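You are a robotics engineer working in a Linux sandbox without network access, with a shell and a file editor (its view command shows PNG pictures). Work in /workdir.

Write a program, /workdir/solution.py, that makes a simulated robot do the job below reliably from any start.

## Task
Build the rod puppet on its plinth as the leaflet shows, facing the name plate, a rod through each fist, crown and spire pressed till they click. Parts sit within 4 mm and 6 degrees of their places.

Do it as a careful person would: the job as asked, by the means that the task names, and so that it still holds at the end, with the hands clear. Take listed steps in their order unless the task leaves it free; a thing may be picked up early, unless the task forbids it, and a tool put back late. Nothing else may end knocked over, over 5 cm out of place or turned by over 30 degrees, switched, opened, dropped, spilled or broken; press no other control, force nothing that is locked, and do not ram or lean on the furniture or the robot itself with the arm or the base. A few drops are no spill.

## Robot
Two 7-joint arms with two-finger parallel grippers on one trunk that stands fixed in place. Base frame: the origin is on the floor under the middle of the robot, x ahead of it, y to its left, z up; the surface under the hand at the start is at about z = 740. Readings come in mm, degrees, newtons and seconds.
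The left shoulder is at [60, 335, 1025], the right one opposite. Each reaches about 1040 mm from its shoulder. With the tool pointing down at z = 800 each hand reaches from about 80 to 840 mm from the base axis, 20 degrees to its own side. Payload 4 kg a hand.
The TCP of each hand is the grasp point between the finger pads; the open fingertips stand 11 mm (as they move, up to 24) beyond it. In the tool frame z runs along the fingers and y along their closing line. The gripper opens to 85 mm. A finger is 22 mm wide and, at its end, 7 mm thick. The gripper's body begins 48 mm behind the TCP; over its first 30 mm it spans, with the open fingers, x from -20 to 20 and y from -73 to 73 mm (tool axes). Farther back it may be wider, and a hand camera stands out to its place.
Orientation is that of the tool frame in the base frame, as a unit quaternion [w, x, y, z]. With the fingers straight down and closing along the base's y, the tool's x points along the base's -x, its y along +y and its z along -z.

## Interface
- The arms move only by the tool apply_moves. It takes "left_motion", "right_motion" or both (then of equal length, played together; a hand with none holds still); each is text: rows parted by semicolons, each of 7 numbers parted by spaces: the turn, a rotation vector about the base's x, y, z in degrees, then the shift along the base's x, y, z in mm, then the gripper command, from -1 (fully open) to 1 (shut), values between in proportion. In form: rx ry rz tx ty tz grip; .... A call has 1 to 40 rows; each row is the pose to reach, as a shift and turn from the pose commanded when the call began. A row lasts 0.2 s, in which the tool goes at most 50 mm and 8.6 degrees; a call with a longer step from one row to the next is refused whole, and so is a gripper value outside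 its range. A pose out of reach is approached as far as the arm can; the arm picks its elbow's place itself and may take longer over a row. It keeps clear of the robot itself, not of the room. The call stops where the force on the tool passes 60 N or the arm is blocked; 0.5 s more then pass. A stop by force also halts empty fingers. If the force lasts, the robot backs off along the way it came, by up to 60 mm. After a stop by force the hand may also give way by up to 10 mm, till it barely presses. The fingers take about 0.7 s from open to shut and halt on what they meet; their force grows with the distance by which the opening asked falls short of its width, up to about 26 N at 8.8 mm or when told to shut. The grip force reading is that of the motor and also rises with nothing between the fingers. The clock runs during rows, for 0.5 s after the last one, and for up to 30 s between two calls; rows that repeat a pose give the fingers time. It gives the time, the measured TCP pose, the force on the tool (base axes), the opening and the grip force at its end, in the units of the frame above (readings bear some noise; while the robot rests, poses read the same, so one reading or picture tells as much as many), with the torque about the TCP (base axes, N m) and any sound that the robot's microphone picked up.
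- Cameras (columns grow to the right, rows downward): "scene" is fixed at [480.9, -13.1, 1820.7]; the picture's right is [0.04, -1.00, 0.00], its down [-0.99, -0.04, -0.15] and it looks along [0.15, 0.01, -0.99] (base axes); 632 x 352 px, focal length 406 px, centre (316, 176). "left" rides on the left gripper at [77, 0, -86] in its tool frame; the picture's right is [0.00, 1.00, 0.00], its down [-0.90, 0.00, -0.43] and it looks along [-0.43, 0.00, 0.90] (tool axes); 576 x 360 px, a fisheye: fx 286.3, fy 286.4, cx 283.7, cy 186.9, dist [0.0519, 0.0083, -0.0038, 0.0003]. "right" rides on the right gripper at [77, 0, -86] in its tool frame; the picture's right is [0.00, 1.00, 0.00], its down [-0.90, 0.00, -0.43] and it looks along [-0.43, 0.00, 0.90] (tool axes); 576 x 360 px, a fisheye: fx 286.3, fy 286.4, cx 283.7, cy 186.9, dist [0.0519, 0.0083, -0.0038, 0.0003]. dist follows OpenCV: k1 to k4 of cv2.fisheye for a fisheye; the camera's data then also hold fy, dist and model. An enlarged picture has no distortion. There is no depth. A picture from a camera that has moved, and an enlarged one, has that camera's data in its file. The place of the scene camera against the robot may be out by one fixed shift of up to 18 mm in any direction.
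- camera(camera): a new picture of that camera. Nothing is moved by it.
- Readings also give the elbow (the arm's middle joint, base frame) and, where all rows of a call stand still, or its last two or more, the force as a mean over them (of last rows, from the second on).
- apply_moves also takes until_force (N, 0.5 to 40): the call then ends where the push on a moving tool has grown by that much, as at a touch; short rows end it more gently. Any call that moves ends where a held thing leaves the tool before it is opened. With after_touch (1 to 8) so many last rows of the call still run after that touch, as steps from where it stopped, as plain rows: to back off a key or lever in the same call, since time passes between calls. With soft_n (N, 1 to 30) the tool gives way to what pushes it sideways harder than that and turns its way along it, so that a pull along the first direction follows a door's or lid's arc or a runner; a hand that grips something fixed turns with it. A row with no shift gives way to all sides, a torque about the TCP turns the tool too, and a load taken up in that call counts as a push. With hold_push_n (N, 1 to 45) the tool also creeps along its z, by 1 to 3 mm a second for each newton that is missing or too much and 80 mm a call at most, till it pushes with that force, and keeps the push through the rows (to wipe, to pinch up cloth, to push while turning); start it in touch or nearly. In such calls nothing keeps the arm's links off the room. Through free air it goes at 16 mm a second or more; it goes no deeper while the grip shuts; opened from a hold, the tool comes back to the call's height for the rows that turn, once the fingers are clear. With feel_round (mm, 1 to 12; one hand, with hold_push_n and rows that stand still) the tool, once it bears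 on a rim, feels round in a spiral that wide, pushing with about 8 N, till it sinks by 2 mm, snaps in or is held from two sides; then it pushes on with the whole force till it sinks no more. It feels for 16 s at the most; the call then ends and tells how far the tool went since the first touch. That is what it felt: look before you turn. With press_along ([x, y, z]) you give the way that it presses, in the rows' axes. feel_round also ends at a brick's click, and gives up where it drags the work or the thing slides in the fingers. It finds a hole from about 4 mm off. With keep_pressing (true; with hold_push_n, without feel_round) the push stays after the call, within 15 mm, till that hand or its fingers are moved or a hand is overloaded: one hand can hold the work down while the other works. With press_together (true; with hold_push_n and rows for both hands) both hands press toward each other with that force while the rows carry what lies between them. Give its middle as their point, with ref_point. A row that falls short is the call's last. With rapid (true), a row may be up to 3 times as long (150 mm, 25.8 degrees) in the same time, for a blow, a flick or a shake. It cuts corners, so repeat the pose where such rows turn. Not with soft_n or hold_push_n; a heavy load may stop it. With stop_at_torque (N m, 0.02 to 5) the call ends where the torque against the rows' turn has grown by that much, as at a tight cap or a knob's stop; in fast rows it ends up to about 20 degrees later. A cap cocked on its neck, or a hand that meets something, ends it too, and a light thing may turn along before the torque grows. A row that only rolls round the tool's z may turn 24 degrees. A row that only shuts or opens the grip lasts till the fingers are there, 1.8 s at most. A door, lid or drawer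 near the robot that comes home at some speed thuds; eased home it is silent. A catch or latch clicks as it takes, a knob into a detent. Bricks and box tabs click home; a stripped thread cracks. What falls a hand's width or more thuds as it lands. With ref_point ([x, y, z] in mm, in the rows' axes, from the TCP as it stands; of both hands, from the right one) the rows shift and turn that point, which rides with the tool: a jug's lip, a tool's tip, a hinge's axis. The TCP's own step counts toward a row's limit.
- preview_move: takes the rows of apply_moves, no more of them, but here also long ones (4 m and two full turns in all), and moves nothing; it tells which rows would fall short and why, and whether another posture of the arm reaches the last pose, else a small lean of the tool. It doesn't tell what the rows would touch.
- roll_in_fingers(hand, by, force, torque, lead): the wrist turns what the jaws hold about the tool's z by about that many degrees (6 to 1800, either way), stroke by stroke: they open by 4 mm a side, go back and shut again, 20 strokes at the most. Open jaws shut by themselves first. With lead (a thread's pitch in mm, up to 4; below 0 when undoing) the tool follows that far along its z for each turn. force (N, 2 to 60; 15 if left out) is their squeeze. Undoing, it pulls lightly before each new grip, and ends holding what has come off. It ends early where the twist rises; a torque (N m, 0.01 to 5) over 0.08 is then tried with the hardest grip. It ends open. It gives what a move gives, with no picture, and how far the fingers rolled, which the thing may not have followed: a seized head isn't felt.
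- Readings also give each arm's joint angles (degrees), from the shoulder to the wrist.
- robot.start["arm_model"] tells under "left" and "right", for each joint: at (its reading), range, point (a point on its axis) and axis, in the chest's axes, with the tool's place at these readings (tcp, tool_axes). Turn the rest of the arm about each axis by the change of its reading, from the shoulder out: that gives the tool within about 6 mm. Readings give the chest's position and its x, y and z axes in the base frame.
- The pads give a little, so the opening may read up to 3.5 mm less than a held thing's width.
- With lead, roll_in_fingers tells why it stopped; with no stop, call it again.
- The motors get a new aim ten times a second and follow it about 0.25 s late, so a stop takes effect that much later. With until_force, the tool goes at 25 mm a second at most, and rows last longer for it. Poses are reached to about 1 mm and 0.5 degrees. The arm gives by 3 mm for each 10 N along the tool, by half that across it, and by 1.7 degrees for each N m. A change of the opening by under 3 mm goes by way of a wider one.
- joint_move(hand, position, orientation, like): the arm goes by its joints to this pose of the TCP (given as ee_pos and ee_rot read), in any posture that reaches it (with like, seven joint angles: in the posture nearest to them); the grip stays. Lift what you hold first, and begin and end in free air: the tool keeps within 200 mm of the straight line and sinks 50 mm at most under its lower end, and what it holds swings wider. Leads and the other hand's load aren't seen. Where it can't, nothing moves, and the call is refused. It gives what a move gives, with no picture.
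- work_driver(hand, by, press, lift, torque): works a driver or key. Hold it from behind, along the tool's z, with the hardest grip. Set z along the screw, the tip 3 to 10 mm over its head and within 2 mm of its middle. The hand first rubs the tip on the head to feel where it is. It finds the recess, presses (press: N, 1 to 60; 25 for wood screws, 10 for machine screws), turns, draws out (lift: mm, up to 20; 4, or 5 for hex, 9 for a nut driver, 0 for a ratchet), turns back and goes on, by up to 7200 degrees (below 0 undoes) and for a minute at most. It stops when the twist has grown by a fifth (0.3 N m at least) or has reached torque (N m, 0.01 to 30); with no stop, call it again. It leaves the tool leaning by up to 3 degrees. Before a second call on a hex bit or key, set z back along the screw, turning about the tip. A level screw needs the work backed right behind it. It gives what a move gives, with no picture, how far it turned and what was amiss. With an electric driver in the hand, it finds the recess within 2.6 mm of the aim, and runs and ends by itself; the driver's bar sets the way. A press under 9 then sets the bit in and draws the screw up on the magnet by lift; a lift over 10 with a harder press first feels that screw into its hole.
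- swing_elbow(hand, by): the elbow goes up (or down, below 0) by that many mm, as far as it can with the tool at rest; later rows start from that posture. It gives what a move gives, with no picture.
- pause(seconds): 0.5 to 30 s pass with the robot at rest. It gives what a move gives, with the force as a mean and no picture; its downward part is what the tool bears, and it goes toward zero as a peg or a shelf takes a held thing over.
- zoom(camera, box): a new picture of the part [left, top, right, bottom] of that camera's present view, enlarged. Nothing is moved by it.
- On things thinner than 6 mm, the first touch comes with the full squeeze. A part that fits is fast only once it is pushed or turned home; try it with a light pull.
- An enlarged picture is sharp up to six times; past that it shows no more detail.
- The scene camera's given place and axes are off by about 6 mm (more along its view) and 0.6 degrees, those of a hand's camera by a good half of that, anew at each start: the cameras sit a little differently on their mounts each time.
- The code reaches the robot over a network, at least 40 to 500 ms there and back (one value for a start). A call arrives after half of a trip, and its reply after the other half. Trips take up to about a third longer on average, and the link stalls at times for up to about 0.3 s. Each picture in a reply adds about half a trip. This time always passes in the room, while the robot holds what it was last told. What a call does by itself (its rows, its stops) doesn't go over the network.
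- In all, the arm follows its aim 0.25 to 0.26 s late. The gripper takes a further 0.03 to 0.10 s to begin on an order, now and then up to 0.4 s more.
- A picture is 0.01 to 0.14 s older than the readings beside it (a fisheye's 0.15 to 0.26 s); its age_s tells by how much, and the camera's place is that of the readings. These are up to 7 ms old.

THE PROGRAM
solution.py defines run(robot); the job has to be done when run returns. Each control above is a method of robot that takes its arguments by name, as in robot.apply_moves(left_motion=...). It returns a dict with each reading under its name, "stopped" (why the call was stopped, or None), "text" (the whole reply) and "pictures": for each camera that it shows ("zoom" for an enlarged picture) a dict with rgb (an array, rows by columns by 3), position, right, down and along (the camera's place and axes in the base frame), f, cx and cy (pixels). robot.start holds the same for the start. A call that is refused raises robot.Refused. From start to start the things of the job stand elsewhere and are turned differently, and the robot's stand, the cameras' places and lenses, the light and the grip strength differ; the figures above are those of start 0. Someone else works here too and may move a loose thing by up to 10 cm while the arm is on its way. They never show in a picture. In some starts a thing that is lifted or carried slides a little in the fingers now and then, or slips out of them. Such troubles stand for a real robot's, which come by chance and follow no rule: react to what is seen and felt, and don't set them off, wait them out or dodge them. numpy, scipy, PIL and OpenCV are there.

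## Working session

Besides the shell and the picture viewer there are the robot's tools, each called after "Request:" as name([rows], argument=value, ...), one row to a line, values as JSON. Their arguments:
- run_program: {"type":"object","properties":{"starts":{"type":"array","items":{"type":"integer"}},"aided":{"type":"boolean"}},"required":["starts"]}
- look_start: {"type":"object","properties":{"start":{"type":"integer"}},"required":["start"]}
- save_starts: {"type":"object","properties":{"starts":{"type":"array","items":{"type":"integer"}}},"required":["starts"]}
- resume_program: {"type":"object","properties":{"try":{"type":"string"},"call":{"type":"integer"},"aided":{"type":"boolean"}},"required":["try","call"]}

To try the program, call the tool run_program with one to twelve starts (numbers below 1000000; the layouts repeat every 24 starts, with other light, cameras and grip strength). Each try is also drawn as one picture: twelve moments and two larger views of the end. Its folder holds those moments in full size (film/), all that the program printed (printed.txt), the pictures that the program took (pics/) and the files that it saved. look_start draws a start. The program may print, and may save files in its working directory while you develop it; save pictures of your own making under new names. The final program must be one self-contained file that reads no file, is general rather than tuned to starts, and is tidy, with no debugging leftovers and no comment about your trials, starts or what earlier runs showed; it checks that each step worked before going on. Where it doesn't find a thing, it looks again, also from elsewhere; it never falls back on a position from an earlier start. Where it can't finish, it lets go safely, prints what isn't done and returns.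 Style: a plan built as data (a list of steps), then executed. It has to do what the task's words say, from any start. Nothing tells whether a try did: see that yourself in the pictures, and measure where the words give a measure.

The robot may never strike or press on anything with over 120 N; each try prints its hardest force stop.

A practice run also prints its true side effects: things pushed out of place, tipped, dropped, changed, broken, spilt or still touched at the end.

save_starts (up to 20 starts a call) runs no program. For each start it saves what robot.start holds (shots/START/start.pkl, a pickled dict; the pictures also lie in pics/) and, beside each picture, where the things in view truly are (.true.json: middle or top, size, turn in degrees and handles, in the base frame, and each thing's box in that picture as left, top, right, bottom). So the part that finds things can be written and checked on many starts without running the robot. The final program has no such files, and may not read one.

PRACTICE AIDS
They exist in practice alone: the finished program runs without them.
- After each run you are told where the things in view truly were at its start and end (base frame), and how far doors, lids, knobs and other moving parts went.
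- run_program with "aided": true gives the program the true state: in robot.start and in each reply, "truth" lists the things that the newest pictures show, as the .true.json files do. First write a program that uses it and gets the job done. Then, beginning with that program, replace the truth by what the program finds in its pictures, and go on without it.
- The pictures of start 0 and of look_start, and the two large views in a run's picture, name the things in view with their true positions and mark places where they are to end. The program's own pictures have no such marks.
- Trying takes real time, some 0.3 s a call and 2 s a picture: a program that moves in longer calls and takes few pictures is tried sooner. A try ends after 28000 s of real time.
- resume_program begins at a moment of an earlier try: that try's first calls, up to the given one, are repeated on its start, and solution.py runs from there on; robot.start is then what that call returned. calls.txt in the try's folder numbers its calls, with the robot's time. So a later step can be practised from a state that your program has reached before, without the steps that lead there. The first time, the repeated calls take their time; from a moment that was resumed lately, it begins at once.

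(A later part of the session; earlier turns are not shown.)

```bash
cd /workdir; cat src/00_head.py src/10_geom.py src/25_models.py
```

```text
"""Builds the rod puppet on its plinth, in the order of the leaflet.

The job is the list PLAN at the end of this file.  Every step finds its part by fitting a model of
it to pictures of the hand cameras, plans a grasp that is clear and in reach at both ends, lines the
part up under the eyes of both hands, feels it home and checks in new pictures that it sits.

Lengths are in mm, angles in degrees, forces in N.  A pose is a 4 x 4 matrix.
"""
import contextlib
import itertools
import math
from collections import Counter
from dataclasses import dataclass, field
from functools import cached_property, lru_cache

import cv2
import numpy as np
from scipy import ndimage
from scipy.spatial import ConvexHull
from scipy.spatial.transform import Rotation


# ---------------------------------------------------------------------------------------- geometry

X, Y, Z = np.eye(3)
norm = np.linalg.norm


def unit(v):
    v = np.asarray(v, float)
    return v / np.sqrt(np.einsum("...i,...i->...", v, v) + 1e-24)[..., None]


def rot(vector):
    """Rotation matrices of rotation vectors."""
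    return Rotation.from_rotvec(vector, degrees=True).as_matrix()


def rotvec(matrix):
    return Rotation.from_matrix(matrix).as_rotvec(degrees=True)


def pose(position=(0, 0, 0), rotation=np.eye(3)):
    position, rotation = np.asarray(position, float), np.asarray(rotation, float)
    T = np.zeros(np.broadcast_shapes(position.shape[:-1], rotation.shape[:-2]) + (4, 4))
    T[..., :3, :3], T[..., :3, 3], T[..., 3, 3] = rotation, position, 1
    return T


def inv(T):
    back = np.swapaxes(T[..., :3, :3], -1, -2)
    return pose(-(back @ T[..., :3, 3:])[..., 0], back)


def place(T, points):
    """Points of a frame in the outer frame; a stack of poses gives a stack of results."""
    points = np.asarray(points, float)
    shift = T[..., :3, 3] if points.ndim == 1 else T[..., None, :3, 3]
    return points @ np.swapaxes(T[..., :3, :3], -1, -2) + shift


def shifted(T, by):
    return pose(T[..., :3, 3] + by, T[..., :3, :3])


def turned(T, vector, about):
    """The pose turned by a rotation vector about a point."""
    R = rot(vector)
    return pose(about - R @ about, R) @ T


def axes_from(z, y):
    """Rotations with this z axis and a y axis as near to y as can be."""
    z = unit(z)
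    x = unit(np.cross(y, z))
    return np.stack([x, np.cross(z, x), z * np.ones_like(x)], -1)


def swing(a, b):
    """The shortest rotation vector that turns direction a into direction b."""
    across = np.cross(a, b)
    if norm(across) < 1e-9:
        across = 1e-9 * np.cross(a, [0.6, 0.48, 0.64])
    return across / norm(across) * math.degrees(math.atan2(norm(across), np.dot(a, b)))


def angle(a, b):
    return np.degrees(np.arccos(np.clip(np.sum(unit(a) * unit(b), -1), -1, 1)))


def heading(azimuth, elevation=0.0):
    a, e = np.radians(azimuth), np.radians(elevation)
    return np.stack(np.broadcast_arrays(np.cos(e) * np.cos(a), np.cos(e) * np.sin(a), np.sin(e)), -1)


def between(A, B, shares):
    """Poses on the straight way from A to B."""
    shares = np.asarray(shares, float)[:, None]
    turn = rot(shares * rotvec(B[:3, :3] @ A[:3, :3].T))
    return pose(A[:3, 3] + shares * (B[:3, 3] - A[:3, 3]), turn @ A[:3, :3])


def gap(A, B):
    """Distance and angle between two poses."""
    return norm(A[:3, 3] - B[:3, 3]), norm(rotvec(A[:3, :3] @ B[:3, :3].T))


# The puppet's frame has its origin on the plinth at the centre hole and its back towards +y.  A part's
# origin is where it rests on the part below: the foot of its bore or the root of its tenon.

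SHOULDER, ELBOW, FIST = np.array([28, 0, 53.2]), np.array([44, 0, -30.0]), np.array([0, -50, 0.0])
WING_SLOT = np.array([0, 30, 39.8])
TRAY_HEIGHT = 20.0

PLINTH = Shape([block(0, -14, 98, 66, -30, 0, BROWN), block(0, -80, 28, 0.4, -23.5, -6.5, GOLD | CANE | BLACK)],
               [hole(CIRCLE, 0, 0, 0, 5.4), hole(CIRCLE, 72, -50, 0, 3.5), hole(CIRCLE, -72, -50, 0, 3.5)], cell=2)

CENTRE_ROD = Shape([lathe([(0, 3.4), (3, 4.9), (221, 4.9), (224, 3.4)], CANE)])

HAND_ROD = Shape([lathe([(0, 1.5), (3, 3), (179, 3)], CANE),
                  lathe([(177.3, 4.2), (179.2, 6.5), (196.7, 6.5), (201, 3)], RED)])

SKIRT = Shape([lathe([(0, 33), (2, 34), (30, 29.5), (93, 20.1), (95, 19.3)], WHITE | WOOD | CANE | BROWN)],
              [hole(CIRCLE, 0, 0, 95, 5.6), hole(CIRCLE, 0, 0, 0, 5.6, facing=-1)])

BELT = Shape([lathe([(0, 19.1), (2, 21.1), (12, 21.1), (14, 19.1)], RED)],
             [hole(CIRCLE, 0, 0, 14, 5.4), hole(CIRCLE, 0, 0, 0, 5.4, facing=-1)])

COLLAR = Shape([lathe([(0, 16.2), (0.7, 16.8), (8, 16.8), (11, 13)], GOLD)],
               [hole(CIRCLE, 0, 0, 11, 5.4), hole(CIRCLE, 0, 0, 0, 5.4, facing=-1)])

TORSO = Shape([stack(np.sign(CIRCLE) * abs(CIRCLE) ** 0.82,
                     [(0, 17, 13), (8, 16.7, 12.7), (16, 17.8, 12.8), (23, 22.1, 13.7), (29, 27.4, 14.5), (35, 33.9, 15.1),
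                      (42, 37.6, 15.3), (48, 37.8, 14.4), (52.5, 37.1, 13.2), (SHOULDER[2], 36.5, 12.6)],
                     lambda x, y, z: np.where((y < 0) & (z - 2 * abs(x) > 22), GREEN | WHITE | GOLD, GREEN)),
               lathe([(52, 13), (59.3, 13), (60, 12.5)], GREEN | WHITE),
               block(0, 23.5, 10, 13.5, 22, WING_SLOT[2], GREEN)],
              [hole(CIRCLE, 0, 0, 60, 5.4), hole(CIRCLE, 0, 0, 0, 5.4, facing=-1), hole(SQUARE, *WING_SLOT, 6.5, 3.2),
               hole(SQUARE, *SHOULDER, 3.4), hole(SQUARE, *SHOULDER * [-1, 1, 1], 3.4)])

_wing_half = np.array([(13.4, 0), (20.6, 4), (29.3, 11), (35.2, 19), (40.7, 29), (44.3, 39), (45.1, 49), (43.5, 52.3),
                       (41.3, 53.3), (36, 54), (33.4, 58.4), (32.7, 63), (31, 68), (29, 68.9), (24, 68), (16.5, 73),
                       (13.3, 78), (6.7, 86)])
WING = Shape([stack(np.vstack([_wing_half, [0, 92.3], _wing_half[::-1] * [-1, 1]]) - [0, 40],
                    [(-4, 0.975), (-3.7, 0.993), (-2.9, 1), (2.9, 1), (3.7, 0.993), (4, 0.975)],
                    [GOLD | RED | GREEN] + [GOLD] * 3 + [GOLD | RED | GREEN], pose([0, 0, 40], rot(X * 90))),
              tenon(6, 2.5, 14)])


def _hair(x, y, z):
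    beyond = np.degrees(np.arctan2(abs(x), -y)) - np.interp(z, [14, 16, 20, 30, 42, 48, 52], [220, 132, 107, 85, 68, 47, -40])
    return np.where(beyond > -8, BLACK, 0) | np.where((beyond < 8) | (z > 56.5), WHITE, 0)


_skull = stack(CIRCLE, [(0, 9.7), (0.5, 10), (11, 10), (14, 10.2, 12.2, -1.8), (17, 11.1, 14.4, -3), (21, 13.2, 18.4, -1.5),
                        (27, 16, 20.3, 0.8), (34, 17.8, 20.2, 2), (41, 18.2, 19.9, 1), (48, 17.8, 18.9, 0.5),
                        (53, 16.3, 17.5, 0.3), (56, 14.8, 16, 0.1)], _hair)
_features = [[(0, 50.2), (25, 48.5), (47, 48), (60, 45.5), (68, 41), (72, 33), (76, 30)],
             [(102, 27), (107, 20), (132, 16), (180, 15)],
             [(11, 36), (21, 38.3), (32, 39.4), (57, 39.6), (42, 36.3), (27, 35.2), (11, 36)],
             [(0, 22.8), (15, 23), (36, 22.4), (28, 20), (15, 18.6), (0, 18.4)]]
HEAD = Shape([_skull,
              limb([0, -17.8, 37], [0, -24.9, 27.2], 2, 2.4, WHITE),
              *(limb([x, 3.3, 33], [x, 3.3, 26.8], 3, 3, BLACK | GOLD) for x in (-16.6, 16.6)),
              lathe([(55, 4.5), (64, 4.5), (66, 3.2)], WOOD)],
             [hole(CIRCLE, 0, 0, 0, 5.3, facing=-1),
              *(paint(_skull, np.multiply(line, [side, 1])) for side in (-1, 1) for line in _features)])

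CROWN = Shape([lathe([(0, 18.5), (1.5, 21), (7, 21), (9.2, 19), (16, 19.4), (22, 18), (27, 13.5), (30, 8.5)],
                     [GOLD] + [GOLD | RED] * 5 + [GOLD]),
               lathe([(29, 3.5), (37, 3.5), (39, 2.3)], WOOD)],
              [hole(CIRCLE, 0, 0, 0, 4.8, facing=-1)])

SPIRE = Shape([lathe([(0, 9), (10, 9), (12.5, 6.4), (17, 7.4), (24, 4.3), (32, 1.1)], RED)])

UPPER_ARM = Shape([flat_below(limb([0, 0, 4.8], [17.2, 0, 4.4], 7.8, 7, GREEN)),
                   limb([17.2, 0, 4.4], [21.7, 0, -11], 7, 6.2, GREEN),
                   lathe(drum(-17, -11, 7.7, 1), GOLD, x=22.3),
                   limb([23.2, 0, -17], [28.1, 0, -37.7], 6, 6.1, WHITE),
                   limb([28.1, 0, -37.7], [38, 0, -37.7], 6.1, 5.4, WHITE),
                   lathe(drum(ELBOW[2] - 15, ELBOW[2], 8.5, 1.3), WHITE, x=ELBOW[0]),
                   tenon(3, 3, 14)],
                  [hole(SQUARE, *ELBOW, 3.4), hole(SQUARE, *ELBOW - 15 * Z, 3.4, facing=-1)])

FOREARM = Shape([lathe(drum(0, 13, 8, 2), WHITE),
                 limb([0, -2, 6.5], [0, -40, 6.5], 6.3, 4.7, WHITE),
                 stack(CIRCLE, drum(33, 38.7, 6.2, 1), GOLD, pose([0, 0, 6.5], rot(X * 90))),
                 lathe(drum(1.5, 11.5, 9, 2.3), WHITE, y=FIST[1]),
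                 *(limb([3.9 * k, -58, 7.2], [4.4 * k, 3.7 * abs(k) - 66.5, 9], 2, 1.5, WHITE) for k in (-1.2, -0.4, 0.4, 1.2)),
                 tenon(3, 3, 14)],
                [hole(CIRCLE, *FIST + 11.5 * Z, 5.2), hole(CIRCLE, *FIST + 1.5 * Z, 5.2, facing=-1)])

BODY_TRAY = Shape([block(0, 0, 115, 70, 0, TRAY_HEIGHT, WOOD),
                   lathe([(19, 13), (62, 13), (62, 5.6), (TRAY_HEIGHT, 5.6)], WOOD, 85, 42)], cell=2)

LIMB_TRAY = Shape([block(0, 0, 115, 85, 0, TRAY_HEIGHT, WOOD),
                   *(lathe([(19, 10), (59, 10), (59, 3.6), (TRAY_HEIGHT, 3.6)], WOOD, x, 62) for x in (-85, -20)),
                   *(stack(SQUARE, [(19, 7), (top, 7), (top, 3.5), (top - 15, 3.5)], WOOD, pose([x, y, 0]))
                     for x, y, top in ((-85, 0, 37.5), (-25, 0, 37.5), (38, 45, 72), (38, -35, 72)))], cell=1.5)

LEAFLET = Shape([stack(np.array([(0, 0), (210, 0), (150, 263), (0, 6.0)]), [(-210, 1), (210, 1)], WHITE,
                       pose(rotation=np.stack([Y, Z, X], 1)))], cell=5)

# The places for the parts on their trays.
HOMES = {CENTRE_ROD: (BODY_TRAY, [(85, 42, 20)]), TORSO: (BODY_TRAY, [(-61, -37, 20)]),
         WING: (BODY_TRAY, [(-65, 42, 20)]), HEAD: (BODY_TRAY, [(44, -38, 20)]),
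         HAND_ROD: (LIMB_TRAY, [(-85, 62, 20), (-20, 62, 20)]),
         FOREARM: (LIMB_TRAY, [(-85, 0, 37.5), (-25, 0, 37.5)]),
         UPPER_ARM: (LIMB_TRAY, [(38, 45, 72), (38, -35, 72)])}
```

```bash
cd /workdir; cat src/65_grasps.py src/90_plan.py
```

```text
# ------------------------------------------------------------------------------------------ grasps

FINGER_PLAY, BACK_OFF, LIFT = 10.0, 65.0, 65.0
HANDOVER_COST = 6.0
LENS_ROOM = (77, 0, -86, 36)


def across(point, direction, cost=0.0):
    """A place to pinch a part along one direction."""
    return np.array(point, float), [direction], cost


def around(point, axis, cost=0.0, ways=6):
    """A place to pinch a part along so many directions square to an axis."""
    axis = unit(axis)
    return np.array(point, float), rot(np.outer(np.arange(ways) * 180 / ways, axis)) @ (Z if axis[1] else Y), cost


def squarely(point, axis, cost=0.0):
    """A place where a limb twists in the fingers unless they meet its flat sides."""
    return around(point, axis, cost, 2)


PINCHES = {
    CENTRE_ROD: [across((0, 0, z), Y, cost) for z, cost in ((200, 0), (160, 0), (112, 0), (70, 1))],
    HAND_ROD: [across((0, 0, z), Y, cost) for z, cost in ((189, 0), (150, 1), (110, 1))],
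    SKIRT: [across((0, 0, z), Y) for z in (80, 55)],
    BELT: [across((0, 0, 7), Y), across((0, 0, 9.5), Y), across((14, 0, 7), Z, 1)],
    COLLAR: [*(across((0, 0, z), Y) for z in (5, 7, 9.3)), across((9, 0, 5), Z, 2)],
    TORSO: [across((0, 0, 47), X, 0.5), around((0, 0, 6), Z, 0.5), across((0, 0, 45), Y), across((0, 29, 33), X, 1),
            across((22, 0, 44), Y, 1.5), across((-22, 0, 44), Y, 1.5)],
    WING: [across((0, 0, -8), X, 4), *(across((x, 0, z), Y) for x, z in ((0, 72), (27, 48), (-27, 48), (0, 45)))],
    HEAD: [around((0, 0, 44), Z), around((0, 0, 6), Z, 1), around((0, 0, 62), Z, 2)],
    UPPER_ARM: [squarely((2, 0, 4.4), X), squarely((13, 0, 3.4), X), squarely((22.2, 0, -14), Z, 0.5),
                squarely((25.5, 0, -28), (-5.5, 0, 21), 0.5), squarely((44, 0, -38), Z, 0.5),
                across((44, 0, -38), Z, 1), across((0, 0, -9), Y, 2)],
    FOREARM: [squarely((0, -20, 6.5), Y), squarely((0, 0, 6.5), Z), squarely((0, -50, 6.5), Z, 0.5),
              across((0, -50, 6.5), Z, 1)],
    CROWN: [across((0, 0, 4), Y), across((0, 0, 15), Y, 0.5), across((0, 0, 34), Y, 3)],
    SPIRE: [across((0, 0, 5), Y), across((0, 0, 7), Y), across((0, 0, 9.3), Y), across((0, 0, 17), Y, 3)],
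    BODY_TRAY: [around((85, 42, 48), Z)],
    LIMB_TRAY: [around((x, 62, 45), Z) for x in (-85, -20)] + [around((38, y, 58), Z) for y in (45, -35)],
}
LIMBS = (UPPER_ARM, FOREARM)


def backed(tools, distances):
    """For each tool pose, the poses so far back along the fingers."""
    return tools[..., None, :, :] @ pose(np.outer(distances, -Z))


def raised(tools, heights):
    return pose(np.outer(heights, Z)) @ tools[..., None, :, :]


def finger_room(ways, openings, bodies, bounded=True):
    """The least clearance of the gripper along each way, a row of tool poses."""
    openings, free = np.broadcast_to(np.rint(np.minimum(openings, 85)), len(ways)), np.full(len(ways), 10.0)
    for k in range(ways.shape[1]):
        for opening in np.unique(openings[free > 0]):
            rows = np.flatnonzero((openings == opening) & (free > 0))
            free[rows] = np.minimum(free[rows], clearance(moved(ways[rows, k], gripper(opening)), bodies, 10.0, bounded))
    return free


def pinches(shape, site, frames, pads, cost):
    """The grasps of a shape round a site, with the tool turned in these ways and its fingertips so far
    beyond and beside the site, at which the pads meet it face to face.  The cost is one for all, or one
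    for each way."""
    skin = np.vstack([shape.surface[0][:3000], shape.edges[0]]) - site
    x, y, z = np.moveaxis((skin[norm(skin, axis=1) < 50] @ frames).astype(np.float32), -1, 0)
    weight = (shape.surface[0].mean(0) - site) @ frames
    for depth, side in pads:
        under = np.array([(abs(x - side) < 11 + k) & (abs(z - depth + 18.5) < 18.5 + k) for k in (-3.5, 0, 2)])
        reach = np.array([np.where(under, way, -99).max(-1) for way in (y, -y)])
        high, low, slope = reach[0, 1], -reach[1, 1], (np.diff(reach, axis=1) / [[3.5], [2]]).max((0, 1))
        contacts = under[1] & np.array([y > high[:, None] - 0.4, y < low[:, None] + 0.4])
        spots = np.array([np.sum(contacts * v, -1) / (contacts.sum(-1) + 1e-9) for v in (x, z)])
        off, (aside, ahead), width = norm(spots[:, 0] - spots[:, 1], axis=0), spots.mean(1), high - low
        bite = depth - np.where(contacts, z, depth).min(-1).max(0)
        costs = (cost + off / 3 + 3 * slope + abs(aside - side) / 8 + np.clip(9 - depth + ahead, 0, None) / 4
                 + np.clip(8 - bite, 0, None) ** 2 / 3 + np.hypot(weight[:, 0] - aside, weight[:, 2] - ahead) / 60)
        for k in np.flatnonzero((off < np.clip(width / 6, 3, 6)) & (slope < 0.45) & (width > 4) & (width < 78)):
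            tcp = site + frames[k] @ [side, (high[k] + low[k]) / 2, depth - finger_end(width[k])]
            yield pose(tcp, frames[k]), width[k], costs[k]


def usable(shape, found):
    """The tool poses, openings and costs of the grasps, each either way round, that leave the fingers
    room and keep the part away from the palm and the lens."""
    tools, widths, costs = map(np.array, zip(*found))
    tools, widths, costs = np.vstack([tools, tools * [-1, -1, 1, 1]]), np.tile(widths, 2), np.tile(costs, 2)
    alone, spheres = [Body("", shape, np.eye(4))], gripper(85)
    shy = np.vstack([spheres[(spheres[:, 2] < -55) & (abs(spheres[:, 1]) < 30)], LENS_ROOM])
    clear = finger_room(backed(tools, [0, 10, 25]), widths + FINGER_PLAY, alone, False) > 1.5
    clear[clear] = clearance(moved(tools[clear], shy), alone, 10.0, False) > 6
    return tools[clear], widths[clear], costs[clear]


@lru_cache(maxsize=None)
def grasps(shape):
    """Tool poses in a part's frame at which it can be held well, their openings and costs."""
    found, pads = [], ((3, 0), (5, 0), (11, 0), (19, 0), (6, 6), (6, -6))
    for site, closings, cost in PINCHES[shape]:
        for closing in closings:
            frames = rot(np.outer(np.arange(0, 360, 15), closing)) @ axes_from(closing, X if closing[2] > 0.9 else Z)
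            found += pinches(shape, site, frames[..., [1, 2, 0]], pads, cost)
    return usable(shape, found)


@lru_cache(maxsize=8)
def level_grasps(shape, up):
    """The grasps of a shape, and more that come from above with level fingertips when it lies this way up."""
    up = unit(up)
    exact = [np.cross(np.cross(ways[0], ways[-1]), up) if len(ways) > 1 else ways[0] for _, ways, _ in PINCHES[shape]]
    closings = unit([*heading(np.arange(0, 180, 10)) @ axes_from(up, [0.6, 0.48, 0.64]).T,
                     *(way for way in exact if norm(way) > 0.1 and abs(unit(way) @ up) < 0.2)])
    frames = axes_from(np.cross(closings, np.cross(closings, up)), closings)
    frames = (frames[:, None] @ rot(np.outer([0, 12, -12, 27, -27], Y))).reshape(-1, 3, 3)
    pads = list(itertools.product((3.5, 5.5, 11), (0, 4, -4, 8, -8)))
    found = []
    for site, ways, _ in PINCHES[shape]:
        skew = np.degrees(np.arccos(np.clip(abs(frames[:, :, 1] @ np.transpose(ways)).max(1), 0, 1))) * (shape in LIMBS)
        found += pinches(shape, site, frames, pads, 1.0 + np.clip(skew - 8, 0, None) / 4)
    return tuple(map(np.concatenate, zip(grasps(shape), usable(shape, found)))) if found else grasps(shape)


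def grasps_for(part):
    up = part.pose[2, :3]
    return grasps(part.shape) if part.shape.round or up[2] > 0.98 else level_grasps(part.shape, tuple(up.round(2)))


def spins(shape):
    """The turns that leave a shape as it is."""
    return pose(rotation=rot(np.outer(np.arange(0, 360, 15 if shape.round else 360), Z)))


def way_costs(hand, ways, carrying, backing, widths, bodies):
    """What it costs a hand to follow each way.  The fingers are shut on the part while it makes the
    moves 'carrying' from the way's middle pose, and a little open while it makes those in 'backing'."""
    rows = np.flatnonzero(hand.reaches(ways))
    free = finger_room(raised(ways[rows, 1], carrying), widths[rows], bodies)
    rows, free = rows[free > 1], free[free > 1]
    free = np.minimum(free, finger_room(backed(ways[rows, 1], backing), widths[rows] + FINGER_PLAY, bodies))
    rows, free = rows[free > 1], free[free > 1]
    costs = np.full(len(ways), np.inf)
    for some in np.array_split(np.arange(len(rows)), len(rows) // 500 + 1):
        if len(some):
            costs[rows[some]] = hand.efforts(ways[rows[some]])[0].min(1) + 4 * np.clip(1 - free[some] / 6, 0, 1) ** 2
    return costs


def pick_ways(hand, part, lift, tools, widths, bodies):
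    """For each grasp and each of the part's spins: the way to pick the part up, and its cost."""
    level = pose(rotation=rot(Z * math.degrees(math.atan2(part.pose[2, 1], part.pose[2, 0])) * part.shape.round))
    at = (part.pose @ level @ spins(part.shape) @ tools[:, None]).reshape(-1, 4, 4)
    ways = np.stack([backed(at, [BACK_OFF])[:, 0], at, shifted(at, lift * Z)], 1)
    costs = way_costs(hand, ways, [0, 8, 20, 40] if lift else [-2], [0, 8, 20, 40, BACK_OFF],
                      np.repeat(widths, len(at) // len(tools)), [b for b in bodies if b is not part])
    return ways.reshape(len(tools), -1, 3, 4, 4), costs.reshape(len(tools), -1)


def place_ways(hand, shape, seat, rise, tools, widths, bodies):
    """For each grasp and each of the part's spins: the way to lower it onto its seat, and its cost."""
    at = (seat @ spins(shape) @ tools[:, None]).reshape(-1, 4, 4)
    ways = np.stack([shifted(at, rise * Z), at, backed(at, [BACK_OFF])[:, 0]], 1)
    costs = way_costs(hand, ways, np.linspace(-1, rise, int(rise / 15) + 2), [0, 8, 20, 40, BACK_OFF],
                      np.repeat(widths, len(at) // len(tools)), bodies)
    return ways.reshape(len(tools), -1, 3, 4, 4), costs.reshape(len(tools), -1)


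def shortlist(tools, costs, most, spacing=1.0):
    """The cheapest grasps that differ clearly from each other."""
    order, best = np.argsort(costs)[:np.isfinite(costs).sum()], []
    while len(order) and len(best) < most:
        best.append(order[0])
        order = order[norm((tools[order] - tools[order[0]])[:, :3] / [0.45, 0.45, 0.45, 7], axis=(1, 2)) > spacing]
    return np.array(best, int)


def sharing_costs(tool, width, tools, widths, least=5):
    """What it costs to take a part by each of these grasps while another hand holds it."""
    giver = np.vstack([moved(tool, gripper(round(width))),
                       moved(backed(tool, [0, 15]), gripper(round(min(85, width + FINGER_PLAY)))).reshape(-1, 4)])
    free = np.array([apart(moved(backed(T, [0, 15, 40]), gripper(round(min(85, w + FINGER_PLAY)))), giver).min()
                     if np.dot(T[:3, 2], tool[:3, 2]) < 0.35 else 0 for T, w in zip(tools, widths)])
    return np.where(free > least, 3 * np.clip(1 - free / 20, 0, 1) ** 2 + tools[:, :3, 2] @ tool[:3, 2] + 1, np.inf)


def passing_costs(tools, widths, *takings):
    """What it costs to go on from each of these grasps by one of the other hand's takings."""
    return HANDOVER_COST + np.array([np.min(sharing_costs(tool, width, *takings[:2]) + takings[2], initial=np.inf)
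                                     for tool, width in zip(tools, widths)])

# -------------------------------------------------------------------------------------------- plan

@dataclass
class Step:
    """One part and its seat in the puppet's frame.  'through' names what it has to enter on its way
    down, each with the height above the seat at which they meet."""
    name: str
    shape: Shape
    position: tuple
    through: dict
    yaw: float = 0.0
    tenon: bool = False
    clicks: bool = False

    @property
    def seat(self):
        return pose(self.position, rot(Z * self.yaw))

    @property
    def rise(self):
        return max(self.through.values())

    @property
    def mate(self):
        """The name of what the part rests in."""
        return list(self.through)[-1]

    @property
    def touch(self):
        """The force that counts as a touch on the way in."""
        return 2.5 if self.tenon else 4.0

    @property
    def tip(self):
        """The point of the part that goes in first."""
        return -Z * self.rise * self.tenon

    def hangs_on(self, name):
        """Whether this part turns along with the one so named."""
        return self.tenon and (self.mate == name or STEPS[self.mate].hangs_on(name))

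    def covers(self, other):
        """Whether this part, once fitted, bars the other's way to its seat."""
        stacked = self.mate == other.mate == "centre rod" and self.position[2] > other.position[2]
        return stacked or other.name in self.through


PLAN = [
    Step("centre rod", CENTRE_ROD, (0, 0, -25), {"plinth": 25}),
    Step("skirt", SKIRT, (0, 0, 0), {"centre rod": 199}),
    Step("belt", BELT, (0, 0, 95), {"centre rod": 104}),
    Step("torso", TORSO, (0, 0, 109), {"centre rod": 90}),
    Step("wing", WING, (0, 30, 148.8), {"torso": 14}, tenon=True),
    Step("collar", COLLAR, (0, 0, 169), {"centre rod": 30}),
    Step("left upper arm", UPPER_ARM, (28, 0, 162.2), {"torso": 14}, tenon=True),
    Step("right upper arm", UPPER_ARM, (-28, 0, 162.2), {"torso": 14}, yaw=180, tenon=True),
    Step("left forearm", FOREARM, (72, 0, 132.2), {"left upper arm": 14}, tenon=True),
    Step("right forearm", FOREARM, (-72, 0, 132.2), {"right upper arm": 14}, tenon=True),
    Step("left hand rod", HAND_ROD, (72, -50, -22), {"left forearm": 165.7, "plinth": 22}),
    Step("right hand rod", HAND_ROD, (-72, -50, -22), {"right forearm": 165.7, "plinth": 22}),
    Step("head", HEAD, (0, 0, 180), {"centre rod": 19}),
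    Step("crown", CROWN, (0, 0, 236), {"head": 10}, clicks=True),
    Step("spire", SPIRE, (0, 0, 266), {"crown": 9}, clicks=True),
]
STEPS = {step.name: step for step in PLAN}
SEATS = {"plinth": np.eye(4), **{step.name: step.seat for step in PLAN}}
```

```bash
cd /workdir; sed -n 1,345p src/95_work.py
```

```text
# -------------------------------------------------------------------------------------------- work

HOVER, CLOSE, NEAR, ENTRY = 38.0, 12.0, 5.0, 6.0
MOST_HANDOVERS, ATTEMPTS = 3, 9
TOUCH, CLICK_FORCES = 4.0, (12, 20, 30)
WELL, HOPELESS = (2.2, 3.5), 30
SIGHTLINES = heading(np.arange(-120, 121, 20)[:, None], [-15, -30, -45, -60]).reshape(-1, 3)
GLANCES = (0, -27, 27)
MEETING_SPOTS = [(540, 0, 1060), (520, 110, 1000), (520, -110, 1000), (560, 0, 1150)]
TRAY_MOVES = np.array(list(itertools.product((0, -25, -50, -75, -100, -125, 25), (0, -30, 30, -60, 60), (0, -14, 14, -28, 28))))
TAPS = [(0, 0, 0), (0, 0, 0), (1.4, 0, 0), (-1.4, 0, 0), (0, 1.4, 0), (0, -1.4, 0)]


def in_hand(hand, scale=1.0):
    """How far a load may sit otherwise in the fingers than it is thought to."""
    arm = hand.load.centre - hand.tool[:3, 3]
    return scale * spread([2.5, 1.2, 2.5], np.array([4, 5, 4]) * min(1, 60 / (norm(arm) + 1)), hand.tool[:3, :3], arm)


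def leverage(tools):
    """What it costs that these grasps lie off a tenon's axis, where a push on it tilts it."""
    return norm(place(tools, 14 * Z)[:, :2], axis=-1) / 10


def offset(shape, T, seat):
    """How far a part at this pose is from a seat, in mm and degrees."""
    turn = angle(T[:3, 2], seat[:3, 2]) if shape.round else gap(T, seat)[1]
    return norm(place(T, shape.centre) - place(seat, shape.centre)), turn


@dataclass
class Offer:
    """The grasps by which a hand can take a part; for each its ways there, their costs and the cost of going on."""
    hand: Hand
    part: Body
    tools: np.ndarray
    widths: np.ndarray
    ways: np.ndarray
    costs: np.ndarray
    onward: np.ndarray

    @property
    def totals(self):
        return self.costs + self.onward[:, None]


class Builder:
    """Carries out the steps of the plan."""

    def __init__(self, robot):
        self.setbacks = Trouble, robot.Refused, ValueError
        self.scene = Scene(robot, [Body(step.name, step.shape) for step in PLAN])
        self.hands, self.plinth = self.scene.hands, self.scene.plinth
        self.bodies = {body.name: body for body in self.scene.things}
        self.rng = np.random.default_rng(0)
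        self.troubles, self.doubts, self.tray_homes, self.clicked = {Lost}, 0, {}, set()

    def seat(self, step):
        return self.plinth.pose @ step.seat

    def others(self, *bodies):
        return [b for b in self.scene.known if b not in bodies]

    @property
    def seen_well(self):
        """The match that will do: the less the oftener the present step has gone wrong."""
        return max(SEEN_WELL - 0.05 * self.doubts, FOUND)

    def varied(self, costs):
        """The costs, shaken the more the oftener the present step has gone wrong."""
        return costs + min(self.doubts, 3) * self.rng.random(np.shape(costs))

    # Choosing hands and grasps

    def placings(self, step, hand, tools, widths):
        """The ways to fit a part by these grasps, and their costs."""
        ways, costs = place_ways(hand, step.shape, self.seat(step), step.rise + HOVER, tools, widths,
                                 self.others(self.bodies[step.name]))
        return ways, costs + step.tenon * leverage(tools)[:, None]

    def placings_as_held(self, step, hand):
        return [v[0] for v in self.placings(step, hand, inv(hand.hold)[None], [hand.width])]

    def takings(self, step, hand, handovers):
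        """The best grasps by which a hand could fit a part, or pass it on for so many more handovers:
        tool poses, openings and costs."""
        tools, widths, costs = grasps(step.shape)
        if not handovers:
            costs = costs + self.placings(step, hand, tools, widths)[1].min(1)
        turns = spins(step.shape)[::3]
        rows = shortlist(tools, costs, 60 // min(len(turns), 4), 2.2 if handovers else 1)
        tools, widths, costs = tools[rows], widths[rows], costs[rows]
        if handovers:
            costs = costs + passing_costs(tools, widths, *self.takings(step, hand.other, handovers - 1))
        rows = np.repeat(np.flatnonzero(np.isfinite(costs)), len(turns))
        return np.tile(turns, (len(rows) // len(turns), 1, 1)) @ tools[rows], widths[rows], costs[rows]

    def lift(self, step, part):
        """How far a part has to be raised to come free."""
        return max(LIFT, step.rise + HOVER) if norm((part.pose - self.seat(step))[:2, 3]) < 10 else LIFT

    def pickings(self, step):
        """The offer of a hand and a part with which a step goes best."""
        parts, offers = [p for p in self.scene.loose if p.shape is step.shape], []
        if not parts:
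            raise Lost(f"the {step.name} wasn't found")
        for part, hand in itertools.product(parts, self.hands):
            tools, widths, own = grasps_for(part)
            ways, costs = pick_ways(hand, part, self.lift(step, part), tools, widths, self.scene.known)
            costs += self.varied(own)[:, None]
            if len(rows := shortlist(tools, costs.min(1), 500, 0.4)):
                onward = self.placings(step, hand, tools[rows], widths[rows])[1].min(1)
                offers.append(Offer(hand, part, tools[rows], widths[rows], ways[rows], costs[rows], onward))
        for handovers, hand in itertools.product(range(MOST_HANDOVERS), self.hands):
            best = min([offer.totals.min() for offer in offers], default=0)
            least = (handovers + 1) * (HANDOVER_COST + 3) + 4 * handovers
            hopeful = [offer for offer in offers if offer.hand is hand and offer.costs.min() + least < best]
            takings = hopeful and self.takings(step, hand.other, handovers)
            for offer in hopeful:
                rows = shortlist(offer.tools, offer.costs.min(1), 30)
                passing = passing_costs(offer.tools[rows], offer.widths[rows], *takings)
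                offer.onward[rows] = np.minimum(offer.onward[rows], passing)
        if not any(np.isfinite(offer.totals).any() for offer in offers):
            raise NoWay(f"no hand can pick up the {step.name}")
        return min(offers, key=lambda offer: offer.totals.min())

    # The second hand as an eye

    @staticmethod
    def best_way(hand, ways, costs):
        """The number of the way that a hand would take, and its spheres along it."""
        for best, _, spheres in hand.choices(ways, costs, MARGIN):
            return best, spheres
        raise NoWay(f"the {hand.side} hand finds no clear way")

    def watch(self, hand, sights, spheres, rival=None):
        """Puts a hand clear of the other's spheres along its way, where its camera has a good view of
        some bodies, each given with a point that matters.  It looks across the view of a rival eye,
        or else across its own present one."""
        focus = np.mean([point for _, point in sights], 0)
        busy = swept(spheres, 45)
        solids = self.others(hand.other.load, *(body for body, _ in sights))
        now, patches = hand.camera.pose, []
        for body, point in sights:
            points, normals = place(body.pose, body.shape.surface[0][:1500]), body.shape.surface[1][:1500]
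            near = np.argsort(norm(points - point, axis=1))[:300:5]
            patches.append((points[near], normals[near] @ body.pose[:3, :3].T))

        def blindness(eye):
            sameness = abs(unit(focus - eye) @ unit(focus - (now[:3, 3] if rival is None else rival)))
            if rival is None and sameness > 0.85:
                return np.inf
            cost = (7 if rival is None else 3) * sameness
            for points, normals in patches:
                facing = np.sum(normals * unit(eye - points), 1) > 0.2
                cost += 6 * np.mean(np.r_[hidden((points + 3 * normals)[facing], eye, solids, spheres[0]), 1])
            crossing = max((focus - eye)[1] * hand.chain.outward, 0)
            return cost + abs(angle(eye - focus, Z) - 60) / 25 + max(norm(focus - eye), 300) / 250 + crossing / 150

        poses = hand.viewpoints(focus, SIGHTLINES, [250, 330, 430], GLANCES).reshape(-1, 12 * len(GLANCES), 4, 4)
        poses = poses[hand.reaches(poses.reshape(-1, 1, 4, 4)).reshape(len(poses), -1).any(1)]
        costs = self.varied([blindness(eye) for eye in (poses[:, 0] @ hand.camera.mount)[:, :3, 3]])
        poses, costs = poses.reshape(-1, 4, 4), np.add.outer(costs, np.tile(np.abs(GLANCES) / 50, 12)).ravel()
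        if (angle(focus - now[:3, 3], now[:3, :3] @ rot(X * 14) @ Z) < 25 and apart(hand.spheres(), busy) > 0
                and not self.doubts):
            poses, costs = np.concatenate([poses, hand.tool[None]]), np.r_[costs, blindness(now[:3, 3]) - 1.5]
        hand.open()
        try:
            self.scene.go(hand, poses[:, None], costs, 15, busy)
        except NoWay:
            hand.park(busy)

    # Taking hold

    def grip(self, hand, part, grasp, width):
        """From a little way back, closes the fingers on a part."""
        way, missed = backed(part.pose @ grasp, [40, 20, 8, 0]), Trouble if part is hand.other.load else Lost
        if finger_room(way[None], width + FINGER_PLAY, self.others(part))[0] < -1:
            raise Trouble(f"the fingers have no room at the {part.name}")
        hand.slide(way[0], width + FINGER_PLAY, step=12, settle=3)
        hand.slide(way[2], step=4, settle=0, until_force=5)
        for _ in range(4):
            if hand.slide(shifted(way[3], -hand.lag), step=2, until_force=5)["stopped"] or gap(hand.tool, way[3])[0] < 1.2:
                break
        if gap(hand.tool, way[3])[0] > 3:
            hand.slide(way[0], step=8)
            raise missed(f"the fingers met something on their way to the {part.name}")
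        hand.slide(opening=0)
        if not max(width - 5, EMPTY) < hand.width < width + 1.6:
            hand.slide(opening=max(width, hand.width) + FINGER_PLAY, settle=3)
            hand.slide(way[0], step=8)
            raise missed(f"the fingers didn't close on the {part.name}")
        hand.load, hand.hold, hand.clicked = part, inv(hand.tool) @ part.pose, False

    def approach(self, hand, thing, ways, widths, costs):
        """Goes the cheapest of the ways to a thing and looks at it from close by.  Gives the grasp and its width."""
        ways, widths, costs = ways.reshape(-1, 3, 4, 4), np.repeat(widths, costs.size // len(widths)), costs.ravel()
        hand.open()
        best, spheres = self.best_way(hand, ways, costs)
        site = ways[best, 1, :3, 3]
        self.watch(hand.other, [(thing, site)], spheres, (ways[best, 0] @ hand.camera.mount)[:3, 3])
        near = [b for b in self.scene.loose if norm((b.centre - site)[:2]) < 230]
        if near and not self.doubts:
            for body in self.scene.missed(self.scene.pictures(extent(*near)), near):
                raise Lost(f"the {body.name} isn't where it was")
        best = self.scene.go(hand, ways, costs)
        grasp, views = inv(thing.pose) @ ways[best, 1], self.scene.pictures(extent(thing, margin=12))
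        if (self.scene.locate({thing: spread([2.5, 2.5, 1.5], [2, 2, 3])}, views)[thing].match < self.seen_well
                or self.scene.missed(views, [thing])):
            raise Lost(f"the {thing.name} isn't where it was")
        if thing in self.scene.loose:
            ground(thing)
        return grasp, widths[best]

    def pick(self, step):
        """Picks up a part for the step, and tells which hand has it."""
        try:
            offer = self.pickings(step)
        except NoWay:
            self.make_room(step)
            offer = self.pickings(step)
        hand, part = offer.hand, self.bodies[step.name]
        part.pose, offer.part.pose = offer.part.pose, part.pose
        lift = self.lift(step, part)
        self.grip(hand, part, *self.approach(hand, part, offer.ways, offer.widths, offer.totals))
        hand.slide(shifted(hand.aim, lift * Z), step=6)
        return hand

    # Sliding a tray

    def make_room(self, step):
        """Slides a tray as little as will let a hand get at a part that stands on it or lies by it."""
        offers = []
        for part, tray in itertools.product(self.scene.loose, self.scene.trays):
            if part.shape is not step.shape or tray.pose is None or tray.distance(part.centre) > 70:
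                continue
            tools, widths, own = grasps_for(part)
            room = finger_room(backed(part.pose @ tools, [0]), widths, [])
            rows = shortlist(tools, np.where((room > 1) | step.shape.round, own, np.inf), 90)
            tools, widths = tools[rows], widths[rows]
            onward = {hand: own[rows] + np.minimum(self.placings(step, hand, tools, widths)[1].min(1), 2 * HANDOVER_COST)
                      for hand in self.hands}
            cargo = [tray, *self.scene.riders(tray)]
            for x, y, turn in TRAY_MOVES[1:]:
                move, cost = shifted(turned(np.eye(4), Z * turn, tray.centre), [x, y, 0]), math.hypot(x, y) / 25 + abs(turn) / 14
                if cost + 4 < min((offer[0] for offer in offers), default=np.inf) and self.slides_freely(cargo, move):
                    after = {b: Body(b.name, b.shape, move @ b.pose) if b in cargo else b for b in self.scene.known}
                    cost += self.varied(min(np.min(pick_ways(hand, after[part], LIFT, tools, widths, list(after.values()))[1]
                                                   .min(1) + onward[hand]) for hand in self.hands))
                    offers += [(cost, tray, move @ tray.pose)] * bool(np.isfinite(cost))
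        for _, tray, target in sorted(offers, key=lambda offer: offer[0])[:6]:
            with contextlib.suppress(NoWay):
                self.tray_homes.setdefault(tray, tray.pose)
                return self.slide_tray(tray, target)
        raise Lost(f"no hand can get at the {step.name}")

    def slides_freely(self, cargo, move):
        """Whether a tray and what it carries stay on the table and come no nearer than 8 mm to anything."""
        points, tray = np.vstack([place(body.pose, body.shape.cloud[::2]) for body in cargo]), cargo[0].pose
        way = place(between(tray, move @ tray, [0, 0.25, 0.5, 0.75, 1]) @ inv(tray), points)
        free = clearance(way, self.others(*cargo), 8.0, False)
        return free[1:].min() >= free[0] and Evidence([], [], self.scene.table).overhang(way[-1]).max() < 0

    def slide_tray(self, tray, target):
        """Slides a tray by one of its posts to this pose."""
        cargo, (tools, widths, own) = [tray, *self.scene.riders(tray)], grasps(tray.shape)
        there, back = (np.stack([backed(T, [BACK_OFF])[:, 0], T, U], 1) for T, U in itertools.permutations([tray.pose @ tools, target @ tools]))
        costs = {hand: self.varied(own) + way_costs(hand, there, [0], [0, 8, 20, 40, BACK_OFF], widths, self.others(tray))
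                 + way_costs(hand, back, [0], [0, 8, 20, 40, BACK_OFF], widths, self.others(*cargo)) for hand in self.hands}
        hand = min(costs, key=lambda h: costs[h].min())
        seats = {body: inv(tray.pose) @ body.pose for body in cargo[1:]}
        self.grip(hand, tray, *self.approach(hand, tray, there, widths, costs[hand]))
        hand.carry(shifted(target, Z * (tray.pose[2, 3] - target[2, 3] + 0.5)), step=3, until_force=15)
        hand.let_go()
        for body, seat in seats.items():
            body.pose = tray.pose @ seat
        evidence = Evidence(self.scene.pictures(extent(*cargo, margin=25)), self.others(*cargo), self.scene.table)
        found = evidence.polish(tray, evidence.weigh(tray, [tray.pose], standing(tray.shape), 1.5), standing(tray.shape), 1.5)
        if found.quality < FOUND:
            raise Lost(f"the {tray.name} can't be made out")
        for body, seat in {**seats, tray: np.eye(4)}.items():
            body.pose = on_table(found.pose) @ seat

    def put_trays_back(self):
        for tray, home in self.tray_homes.items():
            if tray.pose is not None and np.any(np.greater(gap(tray.pose, home), (28, 16))):
                if self.slides_freely([tray, *self.scene.riders(tray)], home @ inv(tray.pose)):
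                    self.slide_tray(tray, home)

    # Changing grasps

    def relay(self, step, hand):
        """Passes the load from hand to hand till it is held in a grasp that serves; tells which hand has it."""
        for passes in range(MOST_HANDOVERS + 1):
            ways, costs = self.placings_as_held(step, hand)
            direct = next((costs[best] for best, _, _ in hand.choices(ways, costs, MARGIN)), np.inf)
            direct += HOPELESS * (self.doubts == 4 and not passes)
            if direct < 16 + 3 * self.doubts:
                break
            for handovers in range(MOST_HANDOVERS):
                tools, widths, costs = self.takings(step, hand.other, handovers)
                costs = self.varied(costs + sharing_costs(inv(hand.hold), hand.width, tools, widths, 3))
                rows = np.argsort(costs)[:min(10, np.sum(costs + HANDOVER_COST < direct))]
                if len(rows) or direct < HOPELESS:
                    break
            if not len(rows):
                if np.isinf(direct):
                    raise Stuck(f"neither hand can fit the {step.name} as it is held")
                break
            hand = self.hand_over(hand, tools[rows], widths[rows], costs[rows])
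        return hand

    def hand_over(self, giver, tools, widths, costs):
        """Passes the load to the other hand, which takes it by one of these grasps."""
        taker, part = giver.other, giver.load
        pointings = heading(-giver.chain.outward * np.array([[20], [45], [70], [95]]), [10, -15, -40, -65]).reshape(-1, 1, 3)
        turns = axes_from(pointings, np.cross(pointings, Z)) @ rot(Z * np.arange(0, 360, 30.0)[:, None])
        gives = backed(pose(np.reshape(MEETING_SPOTS, (-1, 1, 3)), turns.reshape(-1, 3, 3)).reshape(-1, 4, 4), [0, BACK_OFF])
        effort = giver.efforts(gives)[0].min(1)
        gives = gives[np.argsort(effort)[:300]]
        takes = backed(gives[:, :1] @ giver.hold @ tools, [BACK_OFF, 0])
        totals = np.array([taker.efforts(ways)[0].min(1) for ways in takes]) + costs + self.varied(np.zeros((len(takes), 1)))
        totals[clearance(moved(takes[:, :, 0], gripper(85)), self.others(part)) < 15] = np.inf
        busy = swept(self.best_way(giver, gives, totals.min(1))[1], 35)
        taker.open()
        taker.park(busy)
        meeting = giver.go(gives, totals.min(1), 25)
        best = taker.go(takes[meeting, :, :1], totals[meeting], 3)
        views = self.scene.pictures(extent(part, margin=22))
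        self.scene.seek_load(giver, views)
        if self.scene.locate({part: in_hand(giver)}, views)[part].match < FOUND:
            raise Trouble(f"the {part.name} can't be made out in the fingers")
        if np.isinf(sharing_costs(inv(giver.hold), giver.width, tools[[best]], widths[[best]], 1)[0]):
            raise Trouble(f"the {part.name} has slid in the fingers")
        self.grip(taker, part, tools[best], widths[best])
        giver.let_go()
        return taker

    def set_down(self, hand):
        """Lays the load on a free spot of the table."""
        part, shape = hand.load, hand.load.shape
        spots = SPOTS[::5, ::5].reshape(-1, 3) + Z * (TABLE_Z + 10)
        spots = spots[Evidence([], [], self.scene.table).overhang(spots) < -shape.radius - 40]
        spots = spots[clearance(spots[:, None], self.others(part), 200.0, False) > shape.radius + 25]
```

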